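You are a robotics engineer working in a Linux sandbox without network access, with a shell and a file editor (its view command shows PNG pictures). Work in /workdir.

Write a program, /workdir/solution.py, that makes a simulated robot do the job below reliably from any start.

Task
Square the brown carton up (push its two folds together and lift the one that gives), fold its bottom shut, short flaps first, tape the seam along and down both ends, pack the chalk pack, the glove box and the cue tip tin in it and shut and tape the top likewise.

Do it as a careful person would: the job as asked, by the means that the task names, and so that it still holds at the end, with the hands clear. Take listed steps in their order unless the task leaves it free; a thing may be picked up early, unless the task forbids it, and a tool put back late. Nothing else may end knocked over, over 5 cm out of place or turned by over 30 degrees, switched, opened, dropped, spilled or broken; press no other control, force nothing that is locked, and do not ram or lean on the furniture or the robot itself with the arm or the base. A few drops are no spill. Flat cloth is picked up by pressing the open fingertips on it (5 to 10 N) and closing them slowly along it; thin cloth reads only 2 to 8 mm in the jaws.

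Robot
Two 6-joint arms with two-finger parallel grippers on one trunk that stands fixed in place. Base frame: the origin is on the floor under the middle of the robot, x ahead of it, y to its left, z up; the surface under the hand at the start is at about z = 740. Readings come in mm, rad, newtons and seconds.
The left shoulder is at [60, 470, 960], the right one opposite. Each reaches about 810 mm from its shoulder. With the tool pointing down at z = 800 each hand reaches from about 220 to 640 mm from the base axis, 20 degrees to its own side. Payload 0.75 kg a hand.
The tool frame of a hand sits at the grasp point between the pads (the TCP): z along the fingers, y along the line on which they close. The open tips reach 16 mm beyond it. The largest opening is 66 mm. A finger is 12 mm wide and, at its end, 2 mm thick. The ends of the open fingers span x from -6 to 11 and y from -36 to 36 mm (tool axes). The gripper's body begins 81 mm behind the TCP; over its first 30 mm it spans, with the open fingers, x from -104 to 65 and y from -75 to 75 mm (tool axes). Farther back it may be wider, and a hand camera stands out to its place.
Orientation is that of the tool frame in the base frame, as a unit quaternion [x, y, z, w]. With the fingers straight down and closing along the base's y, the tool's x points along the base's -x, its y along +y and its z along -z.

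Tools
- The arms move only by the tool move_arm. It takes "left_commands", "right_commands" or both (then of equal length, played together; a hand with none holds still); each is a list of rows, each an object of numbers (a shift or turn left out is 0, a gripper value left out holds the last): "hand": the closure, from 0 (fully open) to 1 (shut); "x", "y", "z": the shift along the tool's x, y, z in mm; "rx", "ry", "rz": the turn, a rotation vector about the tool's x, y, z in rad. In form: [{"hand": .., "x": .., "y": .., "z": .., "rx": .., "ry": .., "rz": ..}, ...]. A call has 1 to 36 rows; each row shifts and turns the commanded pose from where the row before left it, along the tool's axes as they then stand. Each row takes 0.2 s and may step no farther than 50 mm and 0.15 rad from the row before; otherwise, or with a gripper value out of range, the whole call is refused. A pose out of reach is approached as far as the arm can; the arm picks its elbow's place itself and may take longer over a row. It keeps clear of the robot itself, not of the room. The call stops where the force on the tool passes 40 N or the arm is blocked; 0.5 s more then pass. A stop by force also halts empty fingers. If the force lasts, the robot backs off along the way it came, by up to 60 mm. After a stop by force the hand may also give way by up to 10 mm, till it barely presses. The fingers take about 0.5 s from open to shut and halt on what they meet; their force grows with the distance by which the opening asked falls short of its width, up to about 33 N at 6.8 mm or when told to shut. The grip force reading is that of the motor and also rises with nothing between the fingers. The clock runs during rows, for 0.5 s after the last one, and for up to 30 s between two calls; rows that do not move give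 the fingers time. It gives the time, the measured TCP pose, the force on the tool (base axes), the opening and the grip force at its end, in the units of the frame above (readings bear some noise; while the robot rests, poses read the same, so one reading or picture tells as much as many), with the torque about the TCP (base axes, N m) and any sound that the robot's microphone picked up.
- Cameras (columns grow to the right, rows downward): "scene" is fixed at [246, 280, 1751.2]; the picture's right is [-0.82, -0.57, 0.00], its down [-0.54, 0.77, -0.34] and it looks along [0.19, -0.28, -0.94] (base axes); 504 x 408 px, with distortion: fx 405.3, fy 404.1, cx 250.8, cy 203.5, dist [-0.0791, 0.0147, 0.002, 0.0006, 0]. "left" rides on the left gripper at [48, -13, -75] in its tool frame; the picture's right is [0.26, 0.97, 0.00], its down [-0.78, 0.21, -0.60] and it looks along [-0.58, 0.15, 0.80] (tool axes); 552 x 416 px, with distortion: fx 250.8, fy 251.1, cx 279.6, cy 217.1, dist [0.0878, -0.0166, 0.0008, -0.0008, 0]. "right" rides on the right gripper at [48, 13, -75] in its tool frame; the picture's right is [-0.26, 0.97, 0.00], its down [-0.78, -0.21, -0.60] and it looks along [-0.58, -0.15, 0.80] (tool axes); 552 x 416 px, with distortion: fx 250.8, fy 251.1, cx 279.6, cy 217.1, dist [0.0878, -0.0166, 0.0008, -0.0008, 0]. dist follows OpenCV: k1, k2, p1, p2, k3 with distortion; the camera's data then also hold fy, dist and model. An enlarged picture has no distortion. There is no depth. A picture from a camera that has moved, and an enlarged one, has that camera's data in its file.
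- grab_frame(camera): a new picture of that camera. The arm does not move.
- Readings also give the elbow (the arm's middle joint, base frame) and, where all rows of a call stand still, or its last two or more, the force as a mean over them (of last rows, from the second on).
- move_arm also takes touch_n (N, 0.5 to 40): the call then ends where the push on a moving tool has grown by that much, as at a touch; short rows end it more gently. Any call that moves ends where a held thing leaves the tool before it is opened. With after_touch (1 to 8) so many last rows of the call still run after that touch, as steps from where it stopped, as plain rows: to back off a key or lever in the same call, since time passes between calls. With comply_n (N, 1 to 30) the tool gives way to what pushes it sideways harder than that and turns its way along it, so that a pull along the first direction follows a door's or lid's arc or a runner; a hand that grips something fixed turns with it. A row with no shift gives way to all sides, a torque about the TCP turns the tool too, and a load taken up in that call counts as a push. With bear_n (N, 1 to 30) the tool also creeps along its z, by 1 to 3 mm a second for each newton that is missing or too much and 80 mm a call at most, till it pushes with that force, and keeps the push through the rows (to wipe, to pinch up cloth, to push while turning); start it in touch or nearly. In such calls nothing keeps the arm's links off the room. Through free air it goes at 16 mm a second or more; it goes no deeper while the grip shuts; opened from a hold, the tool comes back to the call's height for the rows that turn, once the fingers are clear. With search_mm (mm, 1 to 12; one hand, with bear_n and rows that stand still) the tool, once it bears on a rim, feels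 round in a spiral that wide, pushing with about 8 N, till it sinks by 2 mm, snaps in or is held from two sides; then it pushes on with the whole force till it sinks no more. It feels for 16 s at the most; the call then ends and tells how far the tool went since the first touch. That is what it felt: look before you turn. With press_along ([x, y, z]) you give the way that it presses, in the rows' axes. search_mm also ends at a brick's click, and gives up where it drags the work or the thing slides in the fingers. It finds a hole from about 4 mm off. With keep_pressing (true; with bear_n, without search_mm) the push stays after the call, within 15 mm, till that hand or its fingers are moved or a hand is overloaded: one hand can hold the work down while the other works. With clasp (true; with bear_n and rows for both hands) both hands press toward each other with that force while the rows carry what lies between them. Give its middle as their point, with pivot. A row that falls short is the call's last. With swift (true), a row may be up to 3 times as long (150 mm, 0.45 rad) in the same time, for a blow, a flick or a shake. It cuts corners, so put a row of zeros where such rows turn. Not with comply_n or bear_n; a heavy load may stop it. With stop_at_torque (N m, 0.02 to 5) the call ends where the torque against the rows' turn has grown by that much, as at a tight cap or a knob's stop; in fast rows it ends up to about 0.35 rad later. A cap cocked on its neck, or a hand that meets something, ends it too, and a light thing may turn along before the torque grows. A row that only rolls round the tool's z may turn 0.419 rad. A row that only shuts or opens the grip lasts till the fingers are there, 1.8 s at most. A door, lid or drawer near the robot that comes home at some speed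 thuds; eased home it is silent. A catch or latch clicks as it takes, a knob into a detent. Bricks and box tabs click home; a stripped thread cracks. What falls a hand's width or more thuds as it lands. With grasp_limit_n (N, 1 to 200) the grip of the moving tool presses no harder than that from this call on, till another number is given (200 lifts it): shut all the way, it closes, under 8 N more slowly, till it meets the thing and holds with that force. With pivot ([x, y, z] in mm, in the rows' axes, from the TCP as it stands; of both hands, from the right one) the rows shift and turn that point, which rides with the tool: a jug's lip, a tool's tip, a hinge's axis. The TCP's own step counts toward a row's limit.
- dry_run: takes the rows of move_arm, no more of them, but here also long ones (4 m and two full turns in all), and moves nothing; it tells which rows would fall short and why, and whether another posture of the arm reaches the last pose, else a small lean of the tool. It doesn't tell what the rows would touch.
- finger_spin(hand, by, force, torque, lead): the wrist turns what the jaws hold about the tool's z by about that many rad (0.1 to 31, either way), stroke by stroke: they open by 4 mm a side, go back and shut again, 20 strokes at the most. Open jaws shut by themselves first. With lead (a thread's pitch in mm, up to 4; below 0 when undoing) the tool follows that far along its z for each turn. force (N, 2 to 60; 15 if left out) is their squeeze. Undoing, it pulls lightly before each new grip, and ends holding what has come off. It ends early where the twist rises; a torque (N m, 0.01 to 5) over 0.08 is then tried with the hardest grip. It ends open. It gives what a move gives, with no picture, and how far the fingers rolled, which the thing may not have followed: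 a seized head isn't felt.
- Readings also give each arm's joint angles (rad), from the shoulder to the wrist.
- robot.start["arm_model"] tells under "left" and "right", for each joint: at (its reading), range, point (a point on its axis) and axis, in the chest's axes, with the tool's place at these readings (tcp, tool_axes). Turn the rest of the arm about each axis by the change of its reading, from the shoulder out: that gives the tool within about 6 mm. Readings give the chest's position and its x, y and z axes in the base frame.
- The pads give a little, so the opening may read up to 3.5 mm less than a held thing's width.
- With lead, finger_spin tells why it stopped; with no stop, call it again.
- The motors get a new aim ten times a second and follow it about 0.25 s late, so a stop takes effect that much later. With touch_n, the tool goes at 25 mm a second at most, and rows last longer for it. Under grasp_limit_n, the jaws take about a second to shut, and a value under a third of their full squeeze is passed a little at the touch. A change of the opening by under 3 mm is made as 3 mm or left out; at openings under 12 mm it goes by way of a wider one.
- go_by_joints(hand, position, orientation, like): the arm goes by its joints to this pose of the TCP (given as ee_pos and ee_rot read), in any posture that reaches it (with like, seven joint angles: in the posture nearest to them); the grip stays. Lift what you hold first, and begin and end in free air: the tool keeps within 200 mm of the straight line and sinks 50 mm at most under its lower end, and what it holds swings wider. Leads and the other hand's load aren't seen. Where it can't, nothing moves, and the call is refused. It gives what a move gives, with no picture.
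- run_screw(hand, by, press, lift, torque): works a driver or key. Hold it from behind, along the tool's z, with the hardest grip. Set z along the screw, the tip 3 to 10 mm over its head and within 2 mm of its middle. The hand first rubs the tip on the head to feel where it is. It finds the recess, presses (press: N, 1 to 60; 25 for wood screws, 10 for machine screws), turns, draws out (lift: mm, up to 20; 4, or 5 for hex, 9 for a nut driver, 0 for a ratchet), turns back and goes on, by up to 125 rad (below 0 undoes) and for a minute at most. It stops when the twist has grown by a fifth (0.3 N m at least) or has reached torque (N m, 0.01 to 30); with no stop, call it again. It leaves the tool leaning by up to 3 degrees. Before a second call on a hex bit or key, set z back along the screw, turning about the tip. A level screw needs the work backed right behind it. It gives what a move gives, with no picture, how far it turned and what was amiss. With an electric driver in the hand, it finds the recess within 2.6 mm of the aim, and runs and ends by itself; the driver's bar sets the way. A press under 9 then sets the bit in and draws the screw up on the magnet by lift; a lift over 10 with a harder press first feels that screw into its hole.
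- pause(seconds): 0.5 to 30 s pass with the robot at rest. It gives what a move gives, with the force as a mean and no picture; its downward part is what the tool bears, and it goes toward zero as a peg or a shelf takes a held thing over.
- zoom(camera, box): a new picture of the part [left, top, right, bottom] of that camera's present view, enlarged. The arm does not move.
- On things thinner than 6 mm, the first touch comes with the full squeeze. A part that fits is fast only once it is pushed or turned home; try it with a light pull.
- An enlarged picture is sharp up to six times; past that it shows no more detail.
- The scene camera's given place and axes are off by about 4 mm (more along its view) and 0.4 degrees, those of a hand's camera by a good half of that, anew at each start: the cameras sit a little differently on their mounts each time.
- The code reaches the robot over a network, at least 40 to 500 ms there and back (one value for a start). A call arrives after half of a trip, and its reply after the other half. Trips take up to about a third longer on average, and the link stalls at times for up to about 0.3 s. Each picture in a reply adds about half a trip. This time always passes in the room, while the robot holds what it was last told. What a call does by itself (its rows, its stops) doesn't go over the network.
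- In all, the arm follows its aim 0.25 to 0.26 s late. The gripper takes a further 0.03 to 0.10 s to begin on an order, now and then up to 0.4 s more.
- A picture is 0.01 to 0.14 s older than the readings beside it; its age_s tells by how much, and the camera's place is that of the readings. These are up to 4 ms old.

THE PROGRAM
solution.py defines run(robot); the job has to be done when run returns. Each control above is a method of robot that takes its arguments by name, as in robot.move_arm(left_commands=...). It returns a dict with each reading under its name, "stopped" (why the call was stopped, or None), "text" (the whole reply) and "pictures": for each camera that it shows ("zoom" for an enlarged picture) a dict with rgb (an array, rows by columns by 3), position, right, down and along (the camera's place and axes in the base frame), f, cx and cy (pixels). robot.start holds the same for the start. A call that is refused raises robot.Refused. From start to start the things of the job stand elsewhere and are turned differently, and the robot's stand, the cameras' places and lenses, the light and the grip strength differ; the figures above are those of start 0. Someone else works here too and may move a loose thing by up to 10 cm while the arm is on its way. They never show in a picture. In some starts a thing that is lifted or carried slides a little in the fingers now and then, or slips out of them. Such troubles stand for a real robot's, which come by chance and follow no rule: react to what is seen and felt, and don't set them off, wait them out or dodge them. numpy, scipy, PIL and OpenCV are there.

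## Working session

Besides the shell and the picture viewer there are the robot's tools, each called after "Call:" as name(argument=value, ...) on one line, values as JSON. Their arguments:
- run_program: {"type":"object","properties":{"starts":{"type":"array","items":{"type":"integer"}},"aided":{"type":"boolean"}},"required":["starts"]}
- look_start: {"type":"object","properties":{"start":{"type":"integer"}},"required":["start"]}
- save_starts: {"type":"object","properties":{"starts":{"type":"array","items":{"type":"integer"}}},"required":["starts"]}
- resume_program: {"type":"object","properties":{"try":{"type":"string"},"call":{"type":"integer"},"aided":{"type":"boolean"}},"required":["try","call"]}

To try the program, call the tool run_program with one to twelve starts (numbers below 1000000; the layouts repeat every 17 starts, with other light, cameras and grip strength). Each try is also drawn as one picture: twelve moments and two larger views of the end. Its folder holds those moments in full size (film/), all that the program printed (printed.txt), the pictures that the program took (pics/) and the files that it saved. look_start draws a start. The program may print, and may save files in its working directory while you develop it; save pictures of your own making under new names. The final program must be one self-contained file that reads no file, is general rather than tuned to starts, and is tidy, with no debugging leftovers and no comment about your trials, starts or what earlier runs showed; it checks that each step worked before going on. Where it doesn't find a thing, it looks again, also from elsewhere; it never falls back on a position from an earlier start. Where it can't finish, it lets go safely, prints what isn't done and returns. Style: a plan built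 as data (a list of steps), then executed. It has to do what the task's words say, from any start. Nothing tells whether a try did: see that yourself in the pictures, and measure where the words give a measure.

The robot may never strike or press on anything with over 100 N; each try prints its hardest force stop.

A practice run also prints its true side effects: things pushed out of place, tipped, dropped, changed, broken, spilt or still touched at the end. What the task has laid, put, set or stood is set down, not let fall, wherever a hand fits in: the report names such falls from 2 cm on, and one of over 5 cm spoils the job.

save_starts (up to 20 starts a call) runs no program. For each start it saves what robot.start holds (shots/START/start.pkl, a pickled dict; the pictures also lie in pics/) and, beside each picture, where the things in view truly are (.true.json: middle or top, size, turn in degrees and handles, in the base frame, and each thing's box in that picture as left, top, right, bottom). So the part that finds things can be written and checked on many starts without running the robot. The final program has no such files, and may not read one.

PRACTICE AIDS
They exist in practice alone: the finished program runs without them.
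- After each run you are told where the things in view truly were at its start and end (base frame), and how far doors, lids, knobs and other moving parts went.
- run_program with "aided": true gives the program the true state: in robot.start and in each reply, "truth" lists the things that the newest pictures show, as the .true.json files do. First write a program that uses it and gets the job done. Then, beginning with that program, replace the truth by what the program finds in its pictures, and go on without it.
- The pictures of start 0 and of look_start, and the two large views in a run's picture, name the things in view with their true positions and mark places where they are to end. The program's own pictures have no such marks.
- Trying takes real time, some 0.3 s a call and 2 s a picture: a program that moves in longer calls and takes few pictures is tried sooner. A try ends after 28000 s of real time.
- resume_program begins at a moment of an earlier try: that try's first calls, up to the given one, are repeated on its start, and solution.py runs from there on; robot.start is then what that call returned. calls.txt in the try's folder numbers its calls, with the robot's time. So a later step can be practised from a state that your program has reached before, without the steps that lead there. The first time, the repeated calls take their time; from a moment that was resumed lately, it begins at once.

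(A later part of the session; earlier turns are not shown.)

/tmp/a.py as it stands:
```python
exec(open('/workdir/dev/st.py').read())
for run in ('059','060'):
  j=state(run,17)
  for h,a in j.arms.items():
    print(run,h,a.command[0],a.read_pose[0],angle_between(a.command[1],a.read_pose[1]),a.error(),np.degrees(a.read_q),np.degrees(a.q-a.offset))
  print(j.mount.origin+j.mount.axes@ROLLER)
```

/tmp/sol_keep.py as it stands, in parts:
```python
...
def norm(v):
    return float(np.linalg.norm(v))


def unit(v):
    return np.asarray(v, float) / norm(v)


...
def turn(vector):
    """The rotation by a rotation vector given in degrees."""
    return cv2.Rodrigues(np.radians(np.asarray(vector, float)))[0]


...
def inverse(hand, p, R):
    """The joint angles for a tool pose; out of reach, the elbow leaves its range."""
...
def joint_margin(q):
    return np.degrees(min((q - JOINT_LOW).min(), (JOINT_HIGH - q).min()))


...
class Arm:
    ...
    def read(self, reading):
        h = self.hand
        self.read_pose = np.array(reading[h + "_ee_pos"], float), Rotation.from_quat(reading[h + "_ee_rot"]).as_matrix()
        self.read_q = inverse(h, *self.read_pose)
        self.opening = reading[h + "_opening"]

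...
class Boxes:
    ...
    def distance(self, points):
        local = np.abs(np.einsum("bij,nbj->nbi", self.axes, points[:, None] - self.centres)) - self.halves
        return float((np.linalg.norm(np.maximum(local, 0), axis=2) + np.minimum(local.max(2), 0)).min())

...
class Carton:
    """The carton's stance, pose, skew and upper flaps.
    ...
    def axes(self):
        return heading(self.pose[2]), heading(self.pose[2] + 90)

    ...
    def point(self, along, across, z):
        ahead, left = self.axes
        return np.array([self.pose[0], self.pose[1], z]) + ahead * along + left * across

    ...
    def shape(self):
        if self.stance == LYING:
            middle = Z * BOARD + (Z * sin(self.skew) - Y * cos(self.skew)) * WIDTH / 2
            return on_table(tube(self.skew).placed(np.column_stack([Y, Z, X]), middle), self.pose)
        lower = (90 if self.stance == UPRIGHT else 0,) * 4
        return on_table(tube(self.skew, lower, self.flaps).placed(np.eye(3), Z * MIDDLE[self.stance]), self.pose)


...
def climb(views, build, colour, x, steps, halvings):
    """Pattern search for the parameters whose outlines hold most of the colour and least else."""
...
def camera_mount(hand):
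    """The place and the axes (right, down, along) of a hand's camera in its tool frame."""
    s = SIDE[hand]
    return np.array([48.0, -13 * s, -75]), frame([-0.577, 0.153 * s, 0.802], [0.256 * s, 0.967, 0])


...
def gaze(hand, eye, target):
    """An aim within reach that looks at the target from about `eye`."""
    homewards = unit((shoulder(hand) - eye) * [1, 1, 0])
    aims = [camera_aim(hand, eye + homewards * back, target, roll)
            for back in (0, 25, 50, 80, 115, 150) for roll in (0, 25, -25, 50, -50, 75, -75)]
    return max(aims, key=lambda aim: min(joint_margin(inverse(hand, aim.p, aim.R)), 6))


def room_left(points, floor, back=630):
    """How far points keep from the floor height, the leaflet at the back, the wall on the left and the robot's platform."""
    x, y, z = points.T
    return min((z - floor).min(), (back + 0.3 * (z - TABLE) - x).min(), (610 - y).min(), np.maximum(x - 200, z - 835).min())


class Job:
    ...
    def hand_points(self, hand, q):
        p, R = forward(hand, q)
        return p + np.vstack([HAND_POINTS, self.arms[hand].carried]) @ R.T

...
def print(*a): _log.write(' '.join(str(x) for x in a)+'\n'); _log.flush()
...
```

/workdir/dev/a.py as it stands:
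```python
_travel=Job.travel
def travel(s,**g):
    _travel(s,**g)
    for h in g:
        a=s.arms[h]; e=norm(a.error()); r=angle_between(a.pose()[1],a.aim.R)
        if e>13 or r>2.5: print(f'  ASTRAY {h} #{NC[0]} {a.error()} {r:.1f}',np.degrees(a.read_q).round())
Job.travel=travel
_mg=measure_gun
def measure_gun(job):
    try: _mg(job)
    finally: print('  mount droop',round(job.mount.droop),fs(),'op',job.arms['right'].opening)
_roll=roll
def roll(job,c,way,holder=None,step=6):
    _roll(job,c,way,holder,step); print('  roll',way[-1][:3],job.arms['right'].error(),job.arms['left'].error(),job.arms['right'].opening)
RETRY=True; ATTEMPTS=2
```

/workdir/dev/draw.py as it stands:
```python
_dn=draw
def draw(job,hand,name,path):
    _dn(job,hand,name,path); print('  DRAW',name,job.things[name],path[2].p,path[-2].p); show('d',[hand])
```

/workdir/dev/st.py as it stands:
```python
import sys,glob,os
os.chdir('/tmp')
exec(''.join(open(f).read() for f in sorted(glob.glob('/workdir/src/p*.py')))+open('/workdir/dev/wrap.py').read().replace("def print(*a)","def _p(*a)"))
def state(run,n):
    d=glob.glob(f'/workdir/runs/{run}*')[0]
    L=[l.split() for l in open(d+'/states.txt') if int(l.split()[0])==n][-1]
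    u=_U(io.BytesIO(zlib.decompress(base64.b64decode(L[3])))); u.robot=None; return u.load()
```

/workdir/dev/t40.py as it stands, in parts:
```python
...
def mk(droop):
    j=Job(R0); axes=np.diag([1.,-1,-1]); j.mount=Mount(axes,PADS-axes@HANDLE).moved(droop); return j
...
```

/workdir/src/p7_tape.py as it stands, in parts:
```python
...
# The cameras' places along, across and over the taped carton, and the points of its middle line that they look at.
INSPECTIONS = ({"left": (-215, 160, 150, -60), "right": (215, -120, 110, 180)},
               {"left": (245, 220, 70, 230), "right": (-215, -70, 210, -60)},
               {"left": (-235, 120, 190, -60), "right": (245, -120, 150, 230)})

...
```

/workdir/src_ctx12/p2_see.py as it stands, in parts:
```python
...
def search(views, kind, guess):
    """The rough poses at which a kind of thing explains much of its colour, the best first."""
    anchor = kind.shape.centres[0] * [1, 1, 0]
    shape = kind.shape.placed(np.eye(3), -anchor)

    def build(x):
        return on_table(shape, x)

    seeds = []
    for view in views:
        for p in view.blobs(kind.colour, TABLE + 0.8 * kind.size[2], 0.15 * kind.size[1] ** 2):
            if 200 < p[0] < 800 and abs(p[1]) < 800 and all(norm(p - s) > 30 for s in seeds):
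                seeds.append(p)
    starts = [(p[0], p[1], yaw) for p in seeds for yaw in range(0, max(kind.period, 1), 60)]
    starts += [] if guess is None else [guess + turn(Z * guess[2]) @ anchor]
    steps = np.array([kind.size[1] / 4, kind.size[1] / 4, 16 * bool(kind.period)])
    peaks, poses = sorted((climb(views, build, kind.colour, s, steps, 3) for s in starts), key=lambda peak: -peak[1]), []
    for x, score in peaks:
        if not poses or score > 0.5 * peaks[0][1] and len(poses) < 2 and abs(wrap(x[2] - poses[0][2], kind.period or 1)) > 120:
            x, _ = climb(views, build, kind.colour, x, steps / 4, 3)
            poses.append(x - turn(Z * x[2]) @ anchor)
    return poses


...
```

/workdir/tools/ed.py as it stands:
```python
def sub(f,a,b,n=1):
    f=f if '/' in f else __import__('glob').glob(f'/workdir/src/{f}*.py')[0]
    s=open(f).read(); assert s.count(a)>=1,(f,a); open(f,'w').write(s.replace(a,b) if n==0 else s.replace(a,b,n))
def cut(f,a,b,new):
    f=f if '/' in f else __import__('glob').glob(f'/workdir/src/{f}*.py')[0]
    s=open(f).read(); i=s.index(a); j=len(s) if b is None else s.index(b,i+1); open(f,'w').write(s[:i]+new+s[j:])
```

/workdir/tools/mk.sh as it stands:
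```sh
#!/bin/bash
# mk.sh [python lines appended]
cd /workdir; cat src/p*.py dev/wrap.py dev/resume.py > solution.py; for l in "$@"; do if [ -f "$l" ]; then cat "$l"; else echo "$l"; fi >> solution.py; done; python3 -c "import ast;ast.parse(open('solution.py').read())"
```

```bash
cd /workdir && python3 - <<'E'
exec(open('tools/ed.py').read())
sub('p2','''    seeds = []
    for view in views:
        for p in view.blobs(kind.colour, TABLE + 0.8 * kind.size[2], 0.15 * kind.size[1] ** 2):
            if 200 < p[0] < 800 and abs(p[1]) < 800 and all(norm(p - s) > 30 for s in seeds):
                seeds.append(p)
    starts = [(p[0], p[1], yaw) for p in seeds for yaw in range(0, max(kind.period, 1), 60)]
    starts += [] if guess is None else [guess + turn(Z * guess[2]) @ anchor]
''','''    seeds, showing = [], []
    for view in views:
        blobs = [p for p in view.blobs(kind.colour, TABLE + 0.8 * kind.size[2], 0.15 * kind.size[1] ** 2)
                 if 200 < p[0] < 800 and abs(p[1]) < 800]
        showing += [view] * bool(blobs)
        for p in blobs:
            seeds += [p] * all(norm(p - s) > 30 for s in seeds)
    starts = [(p[0], p[1], yaw) for p in seeds for yaw in range(0, max(kind.period, 1), 60)]
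    starts += [guess + turn(Z * guess[2]) @ anchor] if seeds and guess is not None else []
''')
sub('p2','peaks, poses = sorted((climb(views, build','peaks, poses = sorted((climb(showing, build')
sub('p2','x, _ = climb(views, build, kind.colour, x, steps / 4, 3)','x, _ = climb(showing, build, kind.colour, x, steps / 4, 3)')
sub('p2','"""The rough poses at which a kind of thing explains much of its colour, the best first."""','"""The rough poses at which a kind of thing explains much of its colour in the views that show any, the best first."""')
sub('p7','"right": (215, -120, 110, 180)}','"right": (235, -135, 130, 215)}')
sub('p7','"right": (245, -120, 150, 230)}','"right": (245, -110, 160, 235)}')
E
cat > /tmp/t.py <<'E'
__name__='x'
exec(open('/workdir/dev/t40.py').read())
j=mk(80)
np.set_printoptions(precision=2)
for look in INSPECTIONS:
 for hand,(along,across,rise,target) in look.items():
  R=[];s=np.sign(along)
  for st in (INVERTED,UPRIGHT):
    for d in ((0,0,0),(-25,0,0),(18,-18,-6),(18,18,6),(-18,-18,6),(30,0,0)):
      c=Carton(st,TAPING_POSE[st]+d,flaps=(90,)*4)
      g=gaze(hand, c.point(along, across, c.crease + rise), c.point(target, 0, c.crease - 30)); pl,ax=camera_mount(hand); eye=g.p+g.R@pl
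      q=inverse(hand,g.tcp,g.R); P=j.hand_points(hand,q)
      S=np.array([c.point(s*113.5,y,c.crease-dz) for y in (-60,60) for dz in (10,34)]); L=(S-eye)@(g.R@ax); uv=L[:,:2]/L[:,2:]*251+[279,217]
      R.append((joint_margin(q),s*unit(eye-c.point(s*113,0,c.crease-22))@c.axes[0],room_left(P,TABLE+50),c.shape().distance(P),uv[:,0].min(),552-uv[:,0].max(),uv[:,1].min(),416-uv[:,1].max()))
  print(hand,along,np.min(R,0),R[0][1])
E
python3 /tmp/t.py; grep -B3 -A6 "gun #207" runs/089_start43/log.txt | cut -c1-150
```

```text
left -215 [ 37.51   0.4   86.99 109.54 208.96 275.16  70.34 229.64] 0.39827952248711834
right 235 [  9.55   0.33  33.15  73.31 337.86  94.15  66.15 175.67] 0.5145664290741162
left 245 [  8.53   0.32  31.38 104.51 107.51 296.75  50.98 155.35] 0.48430014385139525
right -215 [ 38.52   0.39 131.88 140.62 255.43 198.09  57.62 243.74] 0.38794769487228314
left -235 [ 17.59   0.45 116.46 135.66 207.46 255.56  67.95 231.22] 0.4477916088970994
right 245 [  8.06   0.24  41.13  94.63 358.73  74.18  41.84 163.1 ] 0.4477170151963673
== 6 tape the bottom t=335 #198
  carton #201 [ 358.1 -126.3   -2.2   92.6   52.6   88.    56.    88. ] n167 s0.98 d1.6  err [-0.6 -0.  -0.2]  bB=53 fB=53 lB=90 rB=89 bW=92 lW=88 rW=
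  tape gun #204 [ 516.8 -480.5  -20.1] m1603 err [-2.2 -0.5  0.9] 
  tape gun #207 [ 516.5 -478.7  -20.4] m1473 err [-2.5  1.3  0.6] 
  carton #217 [ 359.  -125.4   -2.6   92.3   51.5   88.    51.3   88. ] n119 s1.00 d0.7  err [ 0.3  0.9 -0.6]  bB=53 fB=53 lB=90 rB=89 bt=2 bW=92 lW=8
  mount droop 79 n17 s0.94 d1.5 op 21.6
  roll (134, -40, 15) [-4.2 -0.4 -4.1] [-3.  -0.2 -2.6] 21.6
  SOUND heard 379.1 rip, rip, rip, rip
  roll (65, 12, 38) [-3.1 -2.7 -1.6] [-2.9 -0.1 -3. ] 22.8
  SOUND heard 391.2 rip, rip, rip, rip
```

```bash
cd /workdir && python3 - <<'E'
exec(open('tools/ed.py').read())
sub('p7','"right": (245, -110, 160, 235)}','"right": (245, -120, 150, 230)}')
E
tools/mk.sh dev/a.py dev/draw.py "ATTEMPTS=3"
```

```text
(no output)
```

Call:
run_program(starts=[52,54,55,57,58,61,62,63,65,67], aided=true)

```text
start 52: the program ran to its end; ended at 419 s after 229 calls; force stops 2, the hardest at 40 N; side effects: none; picture: runs/092_start52/film.png
truly, at the start (base frame, mm): brown carton middle [384.0, -36.0, 742.0], turned -93.0 degrees; chalk pack middle [556.0, 271.0, 753.0], turned -160.0 degrees; brown carton inside top [340.0, -34.0, 818.0], turned -93.0 degrees; glove box middle [427.0, 231.0, 756.0], turned -108.0 degrees; cue tip tin middle [411.0, 334.0, 752.0], turned -95.0 degrees; brown carton left wall middle [386.0, -1.0, 748.0], turned to 2.0 degrees (shut 90.0, open 0.0); brown carton left bottom flap middle [301.0, 3.0, 748.0], turned to 0.0 degrees (shut 90.0, open 0.0); brown carton front bottom flap middle [296.0, -32.0, 742.0], turned to 0.0 degrees (shut 90.0, open 0.0); brown carton back wall middle [378.0, -186.0, 751.0], turned to 178.0 degrees (shut 90.0, open 0.0); brown carton left top flap middle [471.0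, -5.0, 748.0], turned to 0.0 degrees (shut 90.0, open 0.0); brown carton back bottom flap middle [289.0, -182.0, 751.0], turned to 0.0 degrees (shut 90.0, open 0.0); brown carton front top flap middle [473.0, -40.0, 742.0], turned to 0.0 degrees (shut 90.0, open 0.0); brown carton back top flap middle [467.0, -190.0, 751.0], turned to 0.0 degrees (shut 90.0, open 0.0)
truly, at the end (base frame, mm): brown carton middle [355.0, -197.0, 866.0], turned -1.0 degrees; chalk pack middle [556.0, 271.0, 753.0], turned -160.0 degrees; brown carton inside top [356.0, -121.0, 911.0], turned -1.0 degrees; glove box middle [427.0, 238.0, 756.0], turned -109.0 degrees; cue tip tin middle [411.0, 334.0, 752.0], turned -95.0 degrees; brown carton back bottom flap middle [360.0, -82.0, 917.0], turned to 90.3 degrees (shut 90.0, open 0.0); brown carton front bottom flap middle [355.0, -159.0, 917.0], turned to 90.3 degrees (shut 90.0, open 0.0); brown carton right bottom flap middle [431.0, -120.0, 913.0], turned to 90.2 degrees (shut 90.0, open 0.0); brown carton left bottom flap middle [284.0, -121.0, 913.0], turned to 90.1 degrees (shut 90.0, open 0.0); brown carton back wall middle [360.0, -44.0, 866.0], turned to 91.4 degrees (shut 90.0, open 0.0); brown carton right wall middle [469.0, -121.0, 866.0], turned to 88.6 degrees (shut 90.0, open 0.0); brown carton left wall middle [246.0, -119.0, 866.0], turned to 88.6 degrees (shut 90.0, open 0.0); brown carton back top flap middle [360.0, -45.0, 778.0], turned to 1.9 degrees (shut 90.0, open 0.0); brown carton left top flap middle [246.0, -119.0, 782.0], turned to -0.0 degrees (shut 90.0, open 0.0)
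truly, parts that move: brown carton left wall turns from 90 (shut) to 0 (open) degrees: 2 at the start, 2 to 135 on the way, 88.6 at the end; brown carton left bottom flap turns from 90 (shut) to 0 (open) degrees: 0 at the start, 0 to 150.4 on the way, 90.1 at the end; brown carton front bottom flap turns from 90 (shut) to 0 (open) degrees: 0 at the start, -1.8 to 90.3 on the way, 90.3 at the end; brown carton back wall turns from 90 (shut) to 0 (open) degrees: 178 at the start, 45 to 178 on the way, 91.4 at the end; brown carton left top flap turns from 90 (shut) to 0 (open) degrees: 0 at the start, 0 to 0 on the way, -0 at the end; brown carton back bottom flap turns from 90 (shut) to 0 (open) degrees: 0 at the start, 0 to 90.3 on the way, 90.3 at the end; brown carton front top flap turns from 90 (shut) to 0 (open) degrees: 0 at the start, -0.1 to 4.2 on the way, 0.8 at the end; brown carton back top flap turns from 90 (shut) to 0 (open) degrees: 0 at the start, -1.1 to 3.8 on the way, 1.9 at the end

start 54: the program ran to its end; ended at 539 s after 282 calls; force stops 2, the hardest at 40 N; side effects: none; picture: runs/092_start54/film.png
truly, at the start (base frame, mm): brown carton middle [405.0, -55.0, 742.0], turned -90.0 degrees; chalk pack middle [589.0, 180.0, 753.0], turned 60.0 degrees; brown carton inside top [360.0, -55.0, 818.0], turned -90.0 degrees; glove box middle [482.0, 286.0, 756.0], turned -53.0 degrees; cue tip tin middle [297.0, 103.0, 752.0], turned 47.0 degrees; brown carton left bottom flap middle [320.0, -20.0, 748.0], turned to 0.0 degrees (shut 90.0, open 0.0); brown carton front bottom flap middle [316.0, -55.0, 742.0], turned to 0.0 degrees (shut 90.0, open 0.0); brown carton back bottom flap middle [316.0, -205.0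, 751.0], turned to 0.0 degrees (shut 90.0, open 0.0); brown carton left wall middle [405.0, -20.0, 748.0], turned to 2.0 degrees (shut 90.0, open 0.0); brown carton back wall middle [405.0, -205.0, 751.0], turned to 178.0 degrees (shut 90.0, open 0.0); brown carton left top flap middle [490.0, -20.0, 748.0], turned to 0.0 degrees (shut 90.0, open 0.0); brown carton front top flap middle [494.0, -55.0, 742.0], turned to 0.0 degrees (shut 90.0, open 0.0); brown carton back top flap middle [494.0, -205.0, 751.0], turned to 0.0 degrees (shut 90.0, open 0.0)
truly, at the end (base frame, mm): brown carton middle [354.0, -198.0, 866.0], turned -1.0 degrees; chalk pack middle [524.0, 391.0, 753.0], turned -30.0 degrees; brown carton inside top [356.0, -121.0, 911.0], turned -1.0 degrees; glove box middle [482.0, 286.0, 756.0], turned -53.0 degrees; cue tip tin middle [341.0, 220.0, 752.0], turned 62.0 degrees; brown carton back bottom flap middle [360.0, -82.0, 917.0], turned to 90.3 degrees (shut 90.0, open 0.0); brown carton left bottom flap middle [284.0, -120.0, 913.0], turned to 90.2 degrees (shut 90.0, open 0.0); brown carton front bottom flap middle [355.0, -159.0, 917.0], turned to 90.3 degrees (shut 90.0, open 0.0); brown carton right bottom flap middle [431.0, -122.0, 913.0], turned to 90.1 degrees (shut 90.0, open 0.0); brown carton back wall middle [361.0, -44.0, 866.0], turned to 91.2 degrees (shut 90.0, open 0.0); brown carton left wall middle [245.0, -118.0, 866.0], turned to 88.8 degrees (shut 90.0, open 0.0); brown carton right wall middle [469.0, -124.0, 866.0], turned to 88.8 degrees (shut 90.0, open 0.0)
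truly, parts that move: brown carton left bottom flap turns from 90 (shut) to 0 (open) degrees: 0 at the start, 0 to 150.9 on the way, 90.2 at the end; brown carton front bottom flap turns from 90 (shut) to 0 (open) degrees: 0 at the start, -1.8 to 90.3 on the way, 90.3 at the end; brown carton back bottom flap turns from 90 (shut) to 0 (open) degrees: 0 at the start, 0 to 90.3 on the way, 90.3 at the end; brown carton left wall turns from 90 (shut) to 0 (open) degrees: 2 at the start, 2 to 135 on the way, 88.8 at the end; brown carton back wall turns from 90 (shut) to 0 (open) degrees: 178 at the start, 45 to 178 on the way, 91.2 at the end; brown carton left top flap turns from 90 (shut) to 0 (open) degrees: 0 at the start, 0 to 0 on the way, -0 at the end; brown carton front top flap turns from 90 (shut) to 0 (open) degrees: 0 at the start, -0.5 to 3.2 on the way, 0.5 at the end; brown carton back top flap turns from 90 (shut) to 0 (open) degrees: 0 at the start, -1 to 3.9 on the way, 1.9 at the end

start 55: the program ran to its end; ended at 516 s after 332 calls; force stops 0; side effects: none; picture: runs/092_start55/film.png
truly, at the start (base frame, mm): brown carton middle [424.0, -56.0, 742.0], turned -114.0 degrees; chalk pack middle [512.0, 155.0, 753.0], turned -159.0 degrees; brown carton inside top [383.0, -38.0, 818.0], turned -114.0 degrees; glove box middle [352.0, 291.0, 756.0], turned -149.0 degrees; cue tip tin middle [283.0, 110.0, 752.0], turned -2.0 degrees; brown carton back bottom flap middle [283.0, -158.0, 751.0], turned to 0.0 degrees (shut 90.0, open 0.0); brown carton back wall middle [364.0, -193.0, 751.0], turned to 178.0 degrees (shut 90.0, open 0.0); brown carton right bottom flap middle [273.0, -192.0, 744.0], turned to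 -0.0 degrees (shut 90.0, open 0.0); brown carton front bottom flap middle [343.0, -20.0, 742.0], turned to 0.0 degrees (shut 90.0, open 0.0); brown carton left bottom flap middle [361.0, 10.0, 748.0], turned to 0.0 degrees (shut 90.0, open 0.0); brown carton left wall middle [438.0, -24.0, 748.0], turned to 2.0 degrees (shut 90.0, open 0.0); brown carton back top flap middle [446.0, -229.0, 751.0], turned to 0.0 degrees (shut 90.0, open 0.0); brown carton front top flap middle [506.0, -91.0, 742.0], turned to 0.0 degrees (shut 90.0, open 0.0); brown carton left top flap middle [516.0, -58.0, 748.0], turned to 0.0 degrees (shut 90.0, open 0.0); leaflet middle [731.0, -142.0, 873.0], turned -88.0 degrees; red tape gun middle [483.0, -450.0, 769.0], turned 1.0 degrees
truly, at the end (base frame, mm): brown carton middle [364.0, -202.0, 866.0], turned -1.0 degrees; glove box middle [352.0, 291.0, 756.0], turned -149.0 degrees; cue tip tin middle [464.0, 250.0, 752.0], turned -3.0 degrees; red tape gun middle [483.0, -450.0, 769.0], turned 1.0 degrees; brown carton front bottom flap middle [364.0, -172.0, 940.0], turned to 52.6 degrees (shut 90.0, open 0.0); brown carton back bottom flap middle [372.0, -79.0, 940.0], turned to 52.8 degrees (shut 90.0, open 0.0); brown carton right bottom flap middle [442.0, -126.0, 914.0], turned to 89.1 degrees (shut 90.0, open 0.0); brown carton right wall middle [480.0, -128.0, 866.0], turned to 88.0 degrees (shut 90.0, open 0.0); brown carton front top flap middle [364.0, -202.0, 778.0], turned to 0.2 degrees (shut 90.0, open 0.0); brown carton back wall middle [372.0, -49.0, 866.0], turned to 92.0 degrees (shut 90.0, open 0.0); brown carton left bottom flap middle [294.0, -125.0, 914.0], turned to 89.2 degrees (shut 90.0, open 0.0);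 brown carton right top flap middle [480.0, -128.0, 782.0], turned to -0.0 degrees (shut 90.0, open 0.0); brown carton left wall middle [256.0, -123.0, 866.0], turned to 88.0 degrees (shut 90.0, open 0.0)
truly, parts that move: brown carton back bottom flap turns from 90 (shut) to 0 (open) degrees: 0 at the start, 0 to 90.3 on the way, 52.8 at the end; brown carton back wall turns from 90 (shut) to 0 (open) degrees: 178 at the start, 45 to 178 on the way, 92 at the end; brown carton right bottom flap turns from 90 (shut) to 0 (open) degrees: -0 at the start, -0 to 150.2 on the way, 89.1 at the end; brown carton front bottom flap turns from 90 (shut) to 0 (open) degrees: 0 at the start, -1.8 to 90.3 on the way, 52.6 at the end; brown carton left bottom flap turns from 90 (shut) to 0 (open) degrees: 0 at the start, 0 to 150.4 on the way, 89.2 at the end; brown carton left wall turns from 90 (shut) to 0 (open) degrees: 2 at the start, 2 to 135 on the way, 88 at the end; brown carton back top flap turns from 90 (shut) to 0 (open) degrees: 0 at the start, -1.3 to 1.1 on the way, 1.1 at the end; brown carton front top flap turns from 90 (shut) to 0 (open) degrees: 0 at the start, 0 to 3.9 on the way, 0.2 at the end

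start 57: the program ran to its end; ended at 703 s after 464 calls; force stops 0; side effects: none; picture: runs/092_start57/film.png
truly, at the start (base frame, mm): brown carton middle [455.0, -55.0, 742.0], turned -90.0 degrees; chalk pack middle [668.0, 146.0, 753.0], turned 9.0 degrees; brown carton inside top [410.0, -55.0, 818.0], turned -90.0 degrees; glove box middle [440.0, 253.0, 756.0], turned 138.0 degrees; cue tip tin middle [547.0, 111.0, 752.0], turned -84.0 degrees; brown carton left bottom flap middle [370.0, -20.0, 748.0], turned to 0.0 degrees (shut 90.0, open 0.0); brown carton front bottom flap middle [366.0, -55.0, 742.0], turned to 0.0 degrees (shut 90.0, open 0.0); brown carton back bottom flap middle [366.0, -205.0, 751.0], turned to 0.0 degrees (shut 90.0, open 0.0); brown carton left wall middle [455.0, -20.0, 748.0], turned to 2.0 degrees (shut 90.0, open 0.0); brown carton right bottom flap middle [370.0, -240.0, 744.0], turned to -0.0 degrees (shut 90.0, open 0.0); brown carton back wall middle [455.0, -205.0, 751.0], turned to 178.0 degrees (shut 90.0, open 0.0); brown carton left top flap middle [540.0, -20.0, 748.0], turned to 0.0 degrees (shut 90.0, open 0.0); brown carton right wall middle [455.0, -240.0, 744.0], turned to 2.0 degrees (shut 90.0, open 0.0); brown carton front top flap middle [544.0, -55.0, 742.0], turned to 0.0 degrees (shut 90.0, open 0.0); brown carton back top flap middle [544.0, -205.0, 751.0], turned to 0.0 degrees (shut 90.0, open 0.0); brown carton right top flap middle [540.0, -240.0, 744.0], turned to -0.0 degrees (shut 90.0, open 0.0)
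truly, at the end (base frame, mm): brown carton middle [355.0, -200.0, 866.0], turned -2.0 degrees; chalk pack middle [529.0, 423.0, 753.0], turned -30.0 degrees; brown carton inside top [358.0, -124.0, 911.0], turned -2.0 degrees; glove box middle [440.0, 253.0, 756.0], turned 138.0 degrees; cue tip tin middle [526.0, 306.0, 752.0], turned -69.0 degrees; brown carton back bottom flap middle [365.0, -85.0, 917.0], turned to 90.3 degrees (shut 90.0, open 0.0); brown carton front bottom flap middle [356.0, -162.0, 917.0], turned to 90.3 degrees (shut 90.0, open 0.0); brown carton right bottom flap middle [434.0, -126.0, 913.0], turned to 90.0 degrees (shut 90.0, open 0.0); brown carton left bottom flap middle [287.0, -122.0, 913.0], turned to 90.2 degrees (shut 90.0, open 0.0); brown carton back wall middle [367.0, -47.0, 866.0], turned to 92.2 degrees (shut 90.0, open 0.0); brown carton left wall middle [249.0, -119.0, 866.0], turned to 87.8 degrees (shut 90.0, open 0.0); brown carton right wall middle [473.0, -129.0, 866.0], turned to 87.8 degrees (shut 90.0, open 0.0); brown carton back top flap middle [367.0, -48.0, 778.0], turned to 1.8 degrees (shut 90.0, open 0.0); brown carton left top flap middle [249.0, -119.0, 782.0], turned to -0.0 degrees (shut 90.0, open 0.0); brown carton right top flap middle [473.0, -129.0, 782.0], turned to -0.0 degrees (shut 90.0, open 0.0); brown carton front top flap middle [355.0, -200.0, 778.0], turned to 0.1 degrees (shut 90.0, open 0.0)
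truly, parts that move: brown carton left bottom flap turns from 90 (shut) to 0 (open) degrees: 0 at the start, 0 to 149.6 on the way, 90.2 at the end; brown carton front bottom flap turns from 90 (shut) to 0 (open) degrees: 0 at the start, -1.8 to 90.3 on the way, 90.3 at the end; brown carton back bottom flap turns from 90 (shut) to 0 (open) degrees: 0 at the start, 0 to 90.3 on the way, 90.3 at the end; brown carton left wall turns from 90 (shut) to 0 (open) degrees: 2 at the start, 2 to 135 on the way, 87.8 at the end; brown carton right bottom flap turns from 90 (shut) to 0 (open) degrees: -0 at the start, -0 to 150.1 on the way, 90 at the end; brown carton back wall turns from 90 (shut) to 0 (open) degrees: 178 at the start, 45 to 178 on the way, 92.2 at the end; brown carton left top flap turns from 90 (shut) to 0 (open) degrees: 0 at the start, 0 to 0 on the way, -0 at the end; brown carton right wall turns from 90 (shut) to 0 (open) degrees: 2 at the start, 2 to 135 on the way, 87.8 at the end

start 58: the program ran to its end; ended at 515 s after 271 calls; force stops 1, the hardest at 40 N; side effects: none; picture: runs/092_start58/film.png
truly, at the start (base frame, mm): brown carton middle [344.0, -6.0, 742.0], turned -88.0 degrees; chalk pack middle [432.0, 296.0, 753.0], turned -161.0 degrees; brown carton inside top [300.0, -8.0, 818.0], turned -88.0 degrees; glove box middle [658.0, 180.0, 756.0], turned 106.0 degrees; cue tip tin middle [549.0, -10.0, 752.0], turned -177.0 degrees; brown carton back top flap middle [439.0, -152.0, 751.0], turned to 0.0 degrees (shut 90.0, open 0.0); brown carton back wall middle [350.0, -156.0, 751.0], turned to 178.0 degrees (shut 90.0, open 0.0); brown carton back bottom flap middle [261.0, -159.0, 751.0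], turned to 0.0 degrees (shut 90.0, open 0.0); brown carton front top flap middle [433.0, -3.0, 742.0], turned to 0.0 degrees (shut 90.0, open 0.0); brown carton left top flap middle [428.0, 32.0, 748.0], turned to 0.0 degrees (shut 90.0, open 0.0); brown carton left wall middle [343.0, 29.0, 748.0], turned to 2.0 degrees (shut 90.0, open 0.0); brown carton front bottom flap middle [256.0, -9.0, 742.0], turned to 0.0 degrees (shut 90.0, open 0.0); brown carton left bottom flap middle [258.0, 26.0, 748.0], turned to 0.0 degrees (shut 90.0, open 0.0); red tape gun middle [437.0, -422.0, 769.0], turned 0.0 degrees; leaflet middle [770.0, -133.0, 873.0], turned -80.0 degrees
truly, at the end (base frame, mm): brown carton middle [358.0, -197.0, 866.0], turned 0.0 degrees; chalk pack middle [432.0, 296.0, 753.0], turned -161.0 degrees; brown carton inside top [358.0, -120.0, 911.0], turned 0.0 degrees; glove box middle [515.0, 403.0, 756.0], turned 120.0 degrees; cue tip tin middle [519.0, 224.0, 752.0], turned 168.0 degrees; brown carton back bottom flap middle [364.0, -82.0, 917.0], turned to 90.3 degrees (shut 90.0, open 0.0); brown carton front bottom flap middle [358.0, -159.0, 917.0], turned to 90.3 degrees (shut 90.0, open 0.0); brown carton left bottom flap middle [287.0, -122.0, 913.0], turned to 90.3 degrees (shut 90.0, open 0.0); brown carton right bottom flap middle [434.0, -119.0, 913.0], turned to 90.2 degrees (shut 90.0, open 0.0); brown carton back wall middle [364.0, -44.0, 866.0], turned to 92.3 degrees (shut 90.0, open 0.0); brown carton left wall middle [249.0, -120.0, 866.0], turned to 87.7 degrees (shut 90.0, open 0.0); brown carton right wall middle [473.0, -121.0, 866.0], turned to 87.7 degrees (shut 90.0, open 0.0); brown carton back top flap middle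 [364.0, -45.0, 778.0], turned to 1.5 degrees (shut 90.0, open 0.0); brown carton left top flap middle [249.0, -120.0, 782.0], turned to -0.0 degrees (shut 90.0, open 0.0)
truly, parts that move: brown carton back top flap turns from 90 (shut) to 0 (open) degrees: 0 at the start, -2.4 to 3.9 on the way, 1.5 at the end; brown carton back wall turns from 90 (shut) to 0 (open) degrees: 178 at the start, 45 to 178 on the way, 92.3 at the end; brown carton back bottom flap turns from 90 (shut) to 0 (open) degrees: 0 at the start, 0 to 90.4 on the way, 90.3 at the end; brown carton front top flap turns from 90 (shut) to 0 (open) degrees: 0 at the start, -0.1 to 4.9 on the way, 1 at the end; brown carton left top flap turns from 90 (shut) to 0 (open) degrees: 0 at the start, 0 to 0 on the way, -0 at the end; brown carton left wall turns from 90 (shut) to 0 (open) degrees: 2 at the start, 2 to 135 on the way, 87.7 at the end; brown carton front bottom flap turns from 90 (shut) to 0 (open) degrees: 0 at the start, -1.7 to 90.3 on the way, 90.3 at the end; brown carton left bottom flap turns from 90 (shut) to 0 (open) degrees: 0 at the start, 0 to 149.6 on the way, 90.3 at the end

start 61: the program ran to its end; ended at 251 s after 167 calls; force stops 0; side effects: none; picture: runs/092_start61/film.png
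truly, at the start (base frame, mm): brown carton middle [330.0, -53.0, 742.0], turned -79.0 degrees; chalk pack middle [542.0, 228.0, 753.0], turned -133.0 degrees; brown carton inside top [287.0, -62.0, 818.0], turned -79.0 degrees; glove box middle [420.0, 133.0, 756.0], turned 118.0 degrees; cue tip tin middle [294.0, 215.0, 752.0], turned -159.0 degrees; brown carton left wall middle [323.0, -19.0, 748.0], turned to 2.0 degrees (shut 90.0, open 0.0); brown carton back wall middle [360.0, -200.0, 751.0], turned to 178.0 degrees (shut 90.0, open 0.0); brown carton front bottom flap middle [243.0, -70.0, 742.0], turned to 0.0 degrees (shut 90.0, open 0.0); brown carton front top flap middle [417.0, -35.0, 742.0], turned to 0.0 degrees (shut 90.0, open 0.0); brown carton left bottom flap middle [240.0, -35.0, 748.0], turned to 0.0 degrees (shut 90.0, open 0.0); brown carton left top flap middle [407.0, -2.0, 748.0], turned to 0.0 degrees (shut 90.0, open 0.0); brown carton back bottom flap middle [273.0, -217.0, 751.0], turned to 0.0 degrees (shut 90.0, open 0.0); brown carton back top flap middle [447.0, -182.0, 751.0], turned to 0.0 degrees (shut 90.0, open 0.0); red tape gun middle [450.0, -455.0, 769.0], turned 19.0 degrees
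truly, at the end (base frame, mm): brown carton middle [335.0, -86.0, 742.0], turned -78.0 degrees; chalk pack middle [542.0, 228.0, 753.0], turned -133.0 degrees; brown carton inside top [292.0, -95.0, 818.0], turned -78.0 degrees; glove box middle [410.0, 215.0, 756.0], turned 89.0 degrees; cue tip tin middle [294.0, 215.0, 752.0], turned -159.0 degrees; brown carton back bottom flap middle [279.0, -251.0, 751.0], turned to 0.0 degrees (shut 90.0, open 0.0); brown carton back wall middle [366.0, -232.0, 751.0], turned to 178.0 degrees (shut 90.0, open 0.0); brown carton front bottom flap middle [248.0, -104.0, 742.0], turned to 0.0 degrees (shut 90.0, open 0.0); brown carton left bottom flap middle [245.0, -69.0, 748.0], turned to 0.0 degrees (shut 90.0, open 0.0); brown carton back top flap middle [453.0, -214.0, 751.0], turned to 0.0 degrees (shut 90.0, open 0.0); brown carton left wall middle [328.0, -51.0, 748.0], turned to 2.0 degrees (shut 90.0, open 0.0); brown carton front top flap middle [422.0, -67.0, 742.0], turned to 0.0 degrees (shut 90.0, open 0.0); brown carton left top flap middle [411.0, -34.0, 748.0], turned to 0.0 degrees (shut 90.0, open 0.0); red tape gun middle [450.0, -455.0, 769.0], turned 19.0 degrees
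truly, parts that move: brown carton left wall turns from 90 (shut) to 0 (open) degrees: 2 at the start, 2 to 2 on the way, 2 at the end; brown carton back wall turns from 90 (shut) to 0 (open) degrees: 178 at the start, 178 to 178 on the way, 178 at the end; brown carton front bottom flap turns from 90 (shut) to 0 (open) degrees: 0 at the start, 0 to 0 on the way, 0 at the end; brown carton front top flap turns from 90 (shut) to 0 (open) degrees: 0 at the start, 0 to 0 on the way, 0 at the end; brown carton left bottom flap turns from 90 (shut) to 0 (open) degrees: 0 at the start, 0 to 0 on the way, 0 at the end; brown carton left top flap turns from 90 (shut) to 0 (open) degrees: 0 at the start, 0 to 0 on the way, 0 at the end; brown carton back bottom flap turns from 90 (shut) to 0 (open) degrees: 0 at the start, 0 to 0 on the way, 0 at the end; brown carton back top flap turns from 90 (shut) to 0 (open) degrees: 0 at the start, 0 to 0 on the way, 0 at the end

start 62: the program ran to its end; ended at 633 s after 381 calls; force stops 1, the hardest at 40 N; side effects: none; picture: runs/092_start62/film.png
truly, at the start (base frame, mm): brown carton middle [427.0, -50.0, 742.0], turned -80.0 degrees; chalk pack middle [603.0, 145.0, 753.0], turned 176.0 degrees; brown carton inside top [383.0, -57.0, 818.0], turned -80.0 degrees; glove box middle [424.0, 163.0, 756.0], turned -155.0 degrees; cue tip tin middle [281.0, 214.0, 752.0], turned 167.0 degrees; brown carton back bottom flap middle [364.0, -212.0, 751.0], turned to 0.0 degrees (shut 90.0, open 0.0); brown carton back wall middle [452.0, -198.0, 751.0], turned to 178.0 degrees (shut 90.0, open 0.0); brown carton front bottom flap middle [339.0, -64.0, 742.0], turned to 0.0 degrees (shut 90.0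, open 0.0); brown carton left bottom flap middle [337.0, -29.0, 748.0], turned to 0.0 degrees (shut 90.0, open 0.0); brown carton left wall middle [421.0, -15.0, 748.0], turned to 2.0 degrees (shut 90.0, open 0.0); brown carton back top flap middle [539.0, -183.0, 751.0], turned to 0.0 degrees (shut 90.0, open 0.0); brown carton front top flap middle [515.0, -35.0, 742.0], turned to 0.0 degrees (shut 90.0, open 0.0); brown carton left top flap middle [505.0, -1.0, 748.0], turned to 0.0 degrees (shut 90.0, open 0.0); red tape gun middle [449.0, -411.0, 769.0], turned -9.0 degrees; leaflet middle [748.0, -112.0, 873.0], turned -92.0 degrees
truly, at the end (base frame, mm): brown carton middle [397.0, -86.0, 792.0], turned 179.0 degrees; chalk pack middle [507.0, 338.0, 753.0], turned 180.0 degrees; brown carton inside top [397.0, -9.0, 748.0], turned 179.0 degrees; glove box middle [419.0, 221.0, 756.0], turned 177.0 degrees; cue tip tin middle [281.0, 214.0, 752.0], turned 167.0 degrees; brown carton back top flap middle [392.0, 83.0, 878.0], turned to -24.3 degrees (shut 90.0, open 0.0); brown carton right top flap middle [282.0, -8.0, 877.0], turned to -0.0 degrees (shut 90.0, open 0.0); brown carton front top flap middle [397.0, -87.0, 881.0], turned to -1.1 degrees (shut 90.0, open 0.0); brown carton back wall middle [392.0, 67.0, 792.0], turned to 92.4 degrees (shut 90.0, open 0.0); brown carton left top flap middle [506.0, -10.0, 877.0], turned to 0.0 degrees (shut 90.0, open 0.0); brown carton right wall middle [282.0, -8.0, 792.0], turned to 87.6 degrees (shut 90.0, open 0.0); brown carton right bottom flap middle [321.0, -7.0, 746.0], turned to 89.8 degrees (shut 90.0, open 0.0); brown carton back bottom flap middle [392.0, 29.0, 742.0], turned to 90.0 degrees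 (shut 90.0, open 0.0); brown carton left wall middle [506.0, -10.0, 792.0], turned to 87.6 degrees (shut 90.0, open 0.0)
truly, parts that move: brown carton back bottom flap turns from 90 (shut) to 0 (open) degrees: 0 at the start, 0 to 90.4 on the way, 90 at the end; brown carton back wall turns from 90 (shut) to 0 (open) degrees: 178 at the start, 45 to 178 on the way, 92.4 at the end; brown carton front bottom flap turns from 90 (shut) to 0 (open) degrees: 0 at the start, -1.8 to 90.3 on the way, 90.1 at the end; brown carton left bottom flap turns from 90 (shut) to 0 (open) degrees: 0 at the start, 0 to 150.4 on the way, 89.8 at the end; brown carton left wall turns from 90 (shut) to 0 (open) degrees: 2 at the start, 2 to 135 on the way, 87.6 at the end; brown carton back top flap turns from 90 (shut) to 0 (open) degrees: 0 at the start, -45.4 to 3.2 on the way, -24.3 at the end; brown carton front top flap turns from 90 (shut) to 0 (open) degrees: 0 at the start, -12.5 to 4.4 on the way, -1.1 at the end; brown carton left top flap turns from 90 (shut) to 0 (open) degrees: 0 at the start, 0 to 0 on the way, 0 at the end

start 63: the program ran to its end; ended at 1026 s after 495 calls; force stops 2, the hardest at 40 N; side effects: none; picture: runs/092_start63/film.png
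truly, at the start (base frame, mm): brown carton middle [465.0, -129.0, 742.0], turned -101.0 degrees; chalk pack middle [553.0, 269.0, 753.0], turned -41.0 degrees; brown carton inside top [422.0, -120.0, 818.0], turned -101.0 degrees; glove box middle [413.0, 80.0, 756.0], turned -8.0 degrees; cue tip tin middle [390.0, 192.0, 752.0], turned -8.0 degrees; brown carton front bottom flap middle [378.0, -112.0, 742.0], turned to 0.0 degrees (shut 90.0, open 0.0); brown carton left bottom flap middle [389.0, -78.0, 748.0], turned to 0.0 degrees (shut 90.0, open 0.0); brown carton back bottom flap middle [348.0, -259.0, 751.0], turned to 0.0 degrees (shut 90.0, open 0.0); brown carton left wall middle [472.0, -95.0, 748.0], turned to 2.0 degrees (shut 90.0, open 0.0); brown carton back wall middle [436.0, -276.0, 751.0], turned to 178.0 degrees (shut 90.0, open 0.0); brown carton left top flap middle [555.0, -112.0, 748.0], turned to 0.0 degrees (shut 90.0, open 0.0); brown carton front top flap middle [552.0, -147.0, 742.0], turned to 0.0 degrees (shut 90.0, open 0.0); brown carton back top flap middle [523.0, -294.0, 751.0], turned to 0.0 degrees (shut 90.0, open 0.0)
truly, at the end (base frame, mm): brown carton middle [377.0, -185.0, 792.0], turned -174.0 degrees; brown carton front top flap middle [373.0, -147.0, 843.0], turned to 90.3 degrees (shut 90.0, open 0.0); brown carton right top flap middle [294.0, -115.0, 839.0], turned to 90.3 degrees (shut 90.0, open 0.0); brown carton back top flap middle [361.0, -70.0, 843.0], turned to 90.3 degrees (shut 90.0, open 0.0); brown carton left top flap middle [440.0, -102.0, 839.0], turned to 90.5 degrees (shut 90.0, open 0.0); brown carton right wall middle [256.0, -120.0, 792.0], turned to 88.3 degrees (shut 90.0, open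 0.0); brown carton back wall middle [357.0, -32.0, 792.0], turned to 91.7 degrees (shut 90.0, open 0.0); brown carton left wall middle [478.0, -97.0, 792.0], turned to 88.3 degrees (shut 90.0, open 0.0)
truly, parts that move: brown carton front bottom flap turns from 90 (shut) to 0 (open) degrees: 0 at the start, -1.8 to 90.3 on the way, 90 at the end; brown carton left bottom flap turns from 90 (shut) to 0 (open) degrees: 0 at the start, 0 to 150.4 on the way, 89.7 at the end; brown carton back bottom flap turns from 90 (shut) to 0 (open) degrees: 0 at the start, 0 to 90.4 on the way, 90 at the end; brown carton left wall turns from 90 (shut) to 0 (open) degrees: 2 at the start, 2 to 135 on the way, 88.3 at the end; brown carton back wall turns from 90 (shut) to 0 (open) degrees: 178 at the start, 45 to 178 on the way, 91.7 at the end; brown carton left top flap turns from 90 (shut) to 0 (open) degrees: 0 at the start, 0 to 151.1 on the way, 90.5 at the end; brown carton front top flap turns from 90 (shut) to 0 (open) degrees: 0 at the start, -51.1 to 90.3 on the way, 90.3 at the end; brown carton back top flap turns from 90 (shut) to 0 (open) degrees: 0 at the start, -50.4 to 90.4 on the way, 90.3 at the end

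start 65: the program ran to its end; ended at 562 s after 345 calls; force stops 1, the hardest at 40 N; side effects: none; picture: runs/092_start65/film.png
truly, at the start (base frame, mm): brown carton middle [351.0, -79.0, 742.0], turned -67.0 degrees; chalk pack middle [354.0, 232.0, 753.0], turned -168.0 degrees; brown carton inside top [310.0, -96.0, 818.0], turned -67.0 degrees; glove box middle [481.0, 130.0, 756.0], turned 114.0 degrees; cue tip tin middle [527.0, -5.0, 752.0], turned 6.0 degrees; brown carton left wall middle [338.0, -47.0, 748.0], turned to 2.0 degrees (shut 90.0, open 0.0); brown carton left bottom flap middle [260.0, -79.0, 748.0], turned to 0.0 degrees (shut 90.0, open 0.0); brown carton front bottom flap middle [269.0, -113.0, 742.0], turned to 0.0 degrees (shut 90.0, open 0.0); brown carton back wall middle [409.0, -218.0, 751.0], turned to 178.0 degrees (shut 90.0, open 0.0); brown carton back bottom flap middle [327.0, -252.0, 751.0], turned to 0.0 degrees (shut 90.0, open 0.0); brown carton left top flap middle [416.0, -14.0, 748.0], turned to 0.0 degrees (shut 90.0, open 0.0); brown carton front top flap middle [434.0, -45.0, 742.0], turned to 0.0 degrees (shut 90.0, open 0.0); brown carton right wall middle [423.0, -250.0, 744.0], turned to 2.0 degrees (shut 90.0, open 0.0); brown carton right bottom flap middle [344.0, -283.0, 744.0], turned to -0.0 degrees (shut 90.0, open 0.0); brown carton back top flap middle [491.0, -184.0, 751.0], turned to 0.0 degrees (shut 90.0, open 0.0); brown carton right top flap middle [501.0, -218.0, 744.0], turned to -0.0 degrees (shut 90.0, open 0.0)
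truly, at the end (base frame, mm): brown carton middle [398.0, -68.0, 792.0], turned 177.0 degrees; chalk pack middle [354.0, 232.0, 753.0], turned -168.0 degrees; brown carton inside top [402.0, 9.0, 748.0], turned 177.0 degrees; glove box middle [493.0, 217.0, 756.0], turned 120.0 degrees; brown carton back top flap middle [401.0, 102.0, 878.0], turned to -25.5 degrees (shut 90.0, open 0.0); brown carton right top flap middle [287.0, 15.0, 877.0], turned to 0.0 degrees (shut 90.0, open 0.0); brown carton front top flap middle [398.0, -69.0, 881.0], turned to -1.4 degrees (shut 90.0, open 0.0); brown carton back wall middle [400.0, 86.0, 792.0], turned to 92.6 degrees (shut 90.0, open 0.0); brown carton left top flap middle [511.0, 3.0, 877.0], turned to -0.0 degrees (shut 90.0, open 0.0); brown carton right wall middle [287.0, 15.0, 792.0], turned to 87.4 degrees (shut 90.0, open 0.0); brown carton right bottom flap middle [325.0, 15.0, 746.0], turned to 89.8 degrees (shut 90.0, open 0.0); brown carton back bottom flap middle [398.0, 48.0, 742.0], turned to 90.0 degrees (shut 90.0, open 0.0); brown carton left wall middle [511.0, 3.0, 792.0], turned to 87.4 degrees (shut 90.0, open 0.0)
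truly, parts that move: brown carton left wall turns from 90 (shut) to 0 (open) degrees: 2 at the start, 2 to 135 on the way, 87.4 at the end; brown carton left bottom flap turns from 90 (shut) to 0 (open) degrees: 0 at the start, 0 to 149.4 on the way, 89.8 at the end; brown carton front bottom flap turns from 90 (shut) to 0 (open) degrees: 0 at the start, -1.8 to 90.3 on the way, 90.1 at the end; brown carton back wall turns from 90 (shut) to 0 (open) degrees: 178 at the start, 45 to 178 on the way, 92.6 at the end; brown carton back bottom flap turns from 90 (shut) to 0 (open) degrees: 0 at the start, -1.7 to 90.3 on the way, 90 at the end; brown carton left top flap turns from 90 (shut) to 0 (open) degrees: 0 at the start, 0 to 0 on the way, -0 at the end; brown carton front top flap turns from 90 (shut) to 0 (open) degrees: 0 at the start, -11.1 to 4.1 on the way, -1.4 at the end; brown carton right wall turns from 90 (shut) to 0 (open) degrees: 2 at the start, 2 to 135 on the way, 87.4 at the end

start 67: the program ran to its end; ended at 499 s after 284 calls; force stops 0; side effects: none; picture: runs/092_start67/film.png
truly, at the start (base frame, mm): brown carton middle [413.0, -84.0, 742.0], turned -66.0 degrees; chalk pack middle [685.0, 148.0, 753.0], turned 124.0 degrees; brown carton inside top [372.0, -102.0, 818.0], turned -66.0 degrees; glove box middle [522.0, 268.0, 756.0], turned -144.0 degrees; cue tip tin middle [439.0, 147.0, 752.0], turned 125.0 degrees; brown carton left top flap middle [476.0, -18.0, 748.0], turned to 0.0 degrees (shut 90.0, open 0.0); brown carton left wall middle [399.0, -52.0, 748.0], turned to 2.0 degrees (shut 90.0, open 0.0); brown carton left bottom flap middle [321.0, -86.0, 748.0], turned to 0.0 degrees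 (shut 90.0, open 0.0); brown carton front top flap middle [494.0, -48.0, 742.0], turned to 0.0 degrees (shut 90.0, open 0.0); brown carton front bottom flap middle [331.0, -120.0, 742.0], turned to 0.0 degrees (shut 90.0, open 0.0); brown carton back bottom flap middle [391.0, -257.0, 751.0], turned to 0.0 degrees (shut 90.0, open 0.0); brown carton back wall middle [473.0, -221.0, 751.0], turned to 178.0 degrees (shut 90.0, open 0.0); brown carton right bottom flap middle [409.0, -288.0, 744.0], turned to -0.0 degrees (shut 90.0, open 0.0); brown carton right wall middle [487.0, -254.0, 744.0], turned to 2.0 degrees (shut 90.0, open 0.0); brown carton back top flap middle [554.0, -186.0, 751.0], turned to 0.0 degrees (shut 90.0, open 0.0); brown carton right top flap middle [564.0, -220.0, 744.0], turned to -0.0 degrees (shut 90.0, open 0.0)
truly, at the end (base frame, mm): brown carton middle [352.0, -197.0, 866.0], turned 0.0 degrees; chalk pack middle [458.0, 368.0, 753.0], turned 121.0 degrees; brown carton inside top [352.0, -121.0, 911.0], turned 0.0 degrees; glove box middle [522.0, 268.0, 756.0], turned -144.0 degrees; cue tip tin middle [395.0, 222.0, 752.0], turned 110.0 degrees; brown carton back bottom flap middle [358.0, -82.0, 917.0], turned to 90.3 degrees (shut 90.0, open 0.0); brown carton right bottom flap middle [429.0, -119.0, 913.0], turned to 90.1 degrees (shut 90.0, open 0.0); brown carton front bottom flap middle [352.0, -159.0, 917.0], turned to 90.3 degrees (shut 90.0, open 0.0); brown carton left bottom flap middle [282.0, -122.0, 913.0], turned to 90.1 degrees (shut 90.0, open 0.0); brown carton back wall middle [358.0, -44.0, 866.0], turned to 92.5 degrees (shut 90.0, open 0.0); brown carton right wall middle [467.0, -120.0, 866.0], turned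 to 87.5 degrees (shut 90.0, open 0.0); brown carton left wall middle [243.0, -121.0, 866.0], turned to 87.5 degrees (shut 90.0, open 0.0); brown carton right top flap middle [467.0, -120.0, 782.0], turned to -0.0 degrees (shut 90.0, open 0.0); brown carton back top flap middle [358.0, -45.0, 778.0], turned to 2.0 degrees (shut 90.0, open 0.0); brown carton front top flap middle [352.0, -197.0, 778.0], turned to 0.8 degrees (shut 90.0, open 0.0); brown carton left top flap middle [243.0, -121.0, 782.0], turned to -0.0 degrees (shut 90.0, open 0.0)
truly, parts that move: brown carton left top flap turns from 90 (shut) to 0 (open) degrees: 0 at the start, 0 to 0 on the way, -0 at the end; brown carton left wall turns from 90 (shut) to 0 (open) degrees: 2 at the start, 2 to 135 on the way, 87.5 at the end; brown carton left bottom flap turns from 90 (shut) to 0 (open) degrees: 0 at the start, 0 to 150.3 on the way, 90.1 at the end; brown carton front top flap turns from 90 (shut) to 0 (open) degrees: 0 at the start, -1.4 to 3.9 on the way, 0.8 at the end; brown carton front bottom flap turns from 90 (shut) to 0 (open) degrees: 0 at the start, -1.8 to 90.3 on the way, 90.3 at the end; brown carton back bottom flap turns from 90 (shut) to 0 (open) degrees: 0 at the start, -1 to 90.3 on the way, 90.3 at the end; brown carton back wall turns from 90 (shut) to 0 (open) degrees: 178 at the start, 45 to 178 on the way, 92.5 at the end; brown carton right bottom flap turns from 90 (shut) to 0 (open) degrees: -0 at the start, -0 to 150.2 on the way, 90.1 at the end
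```

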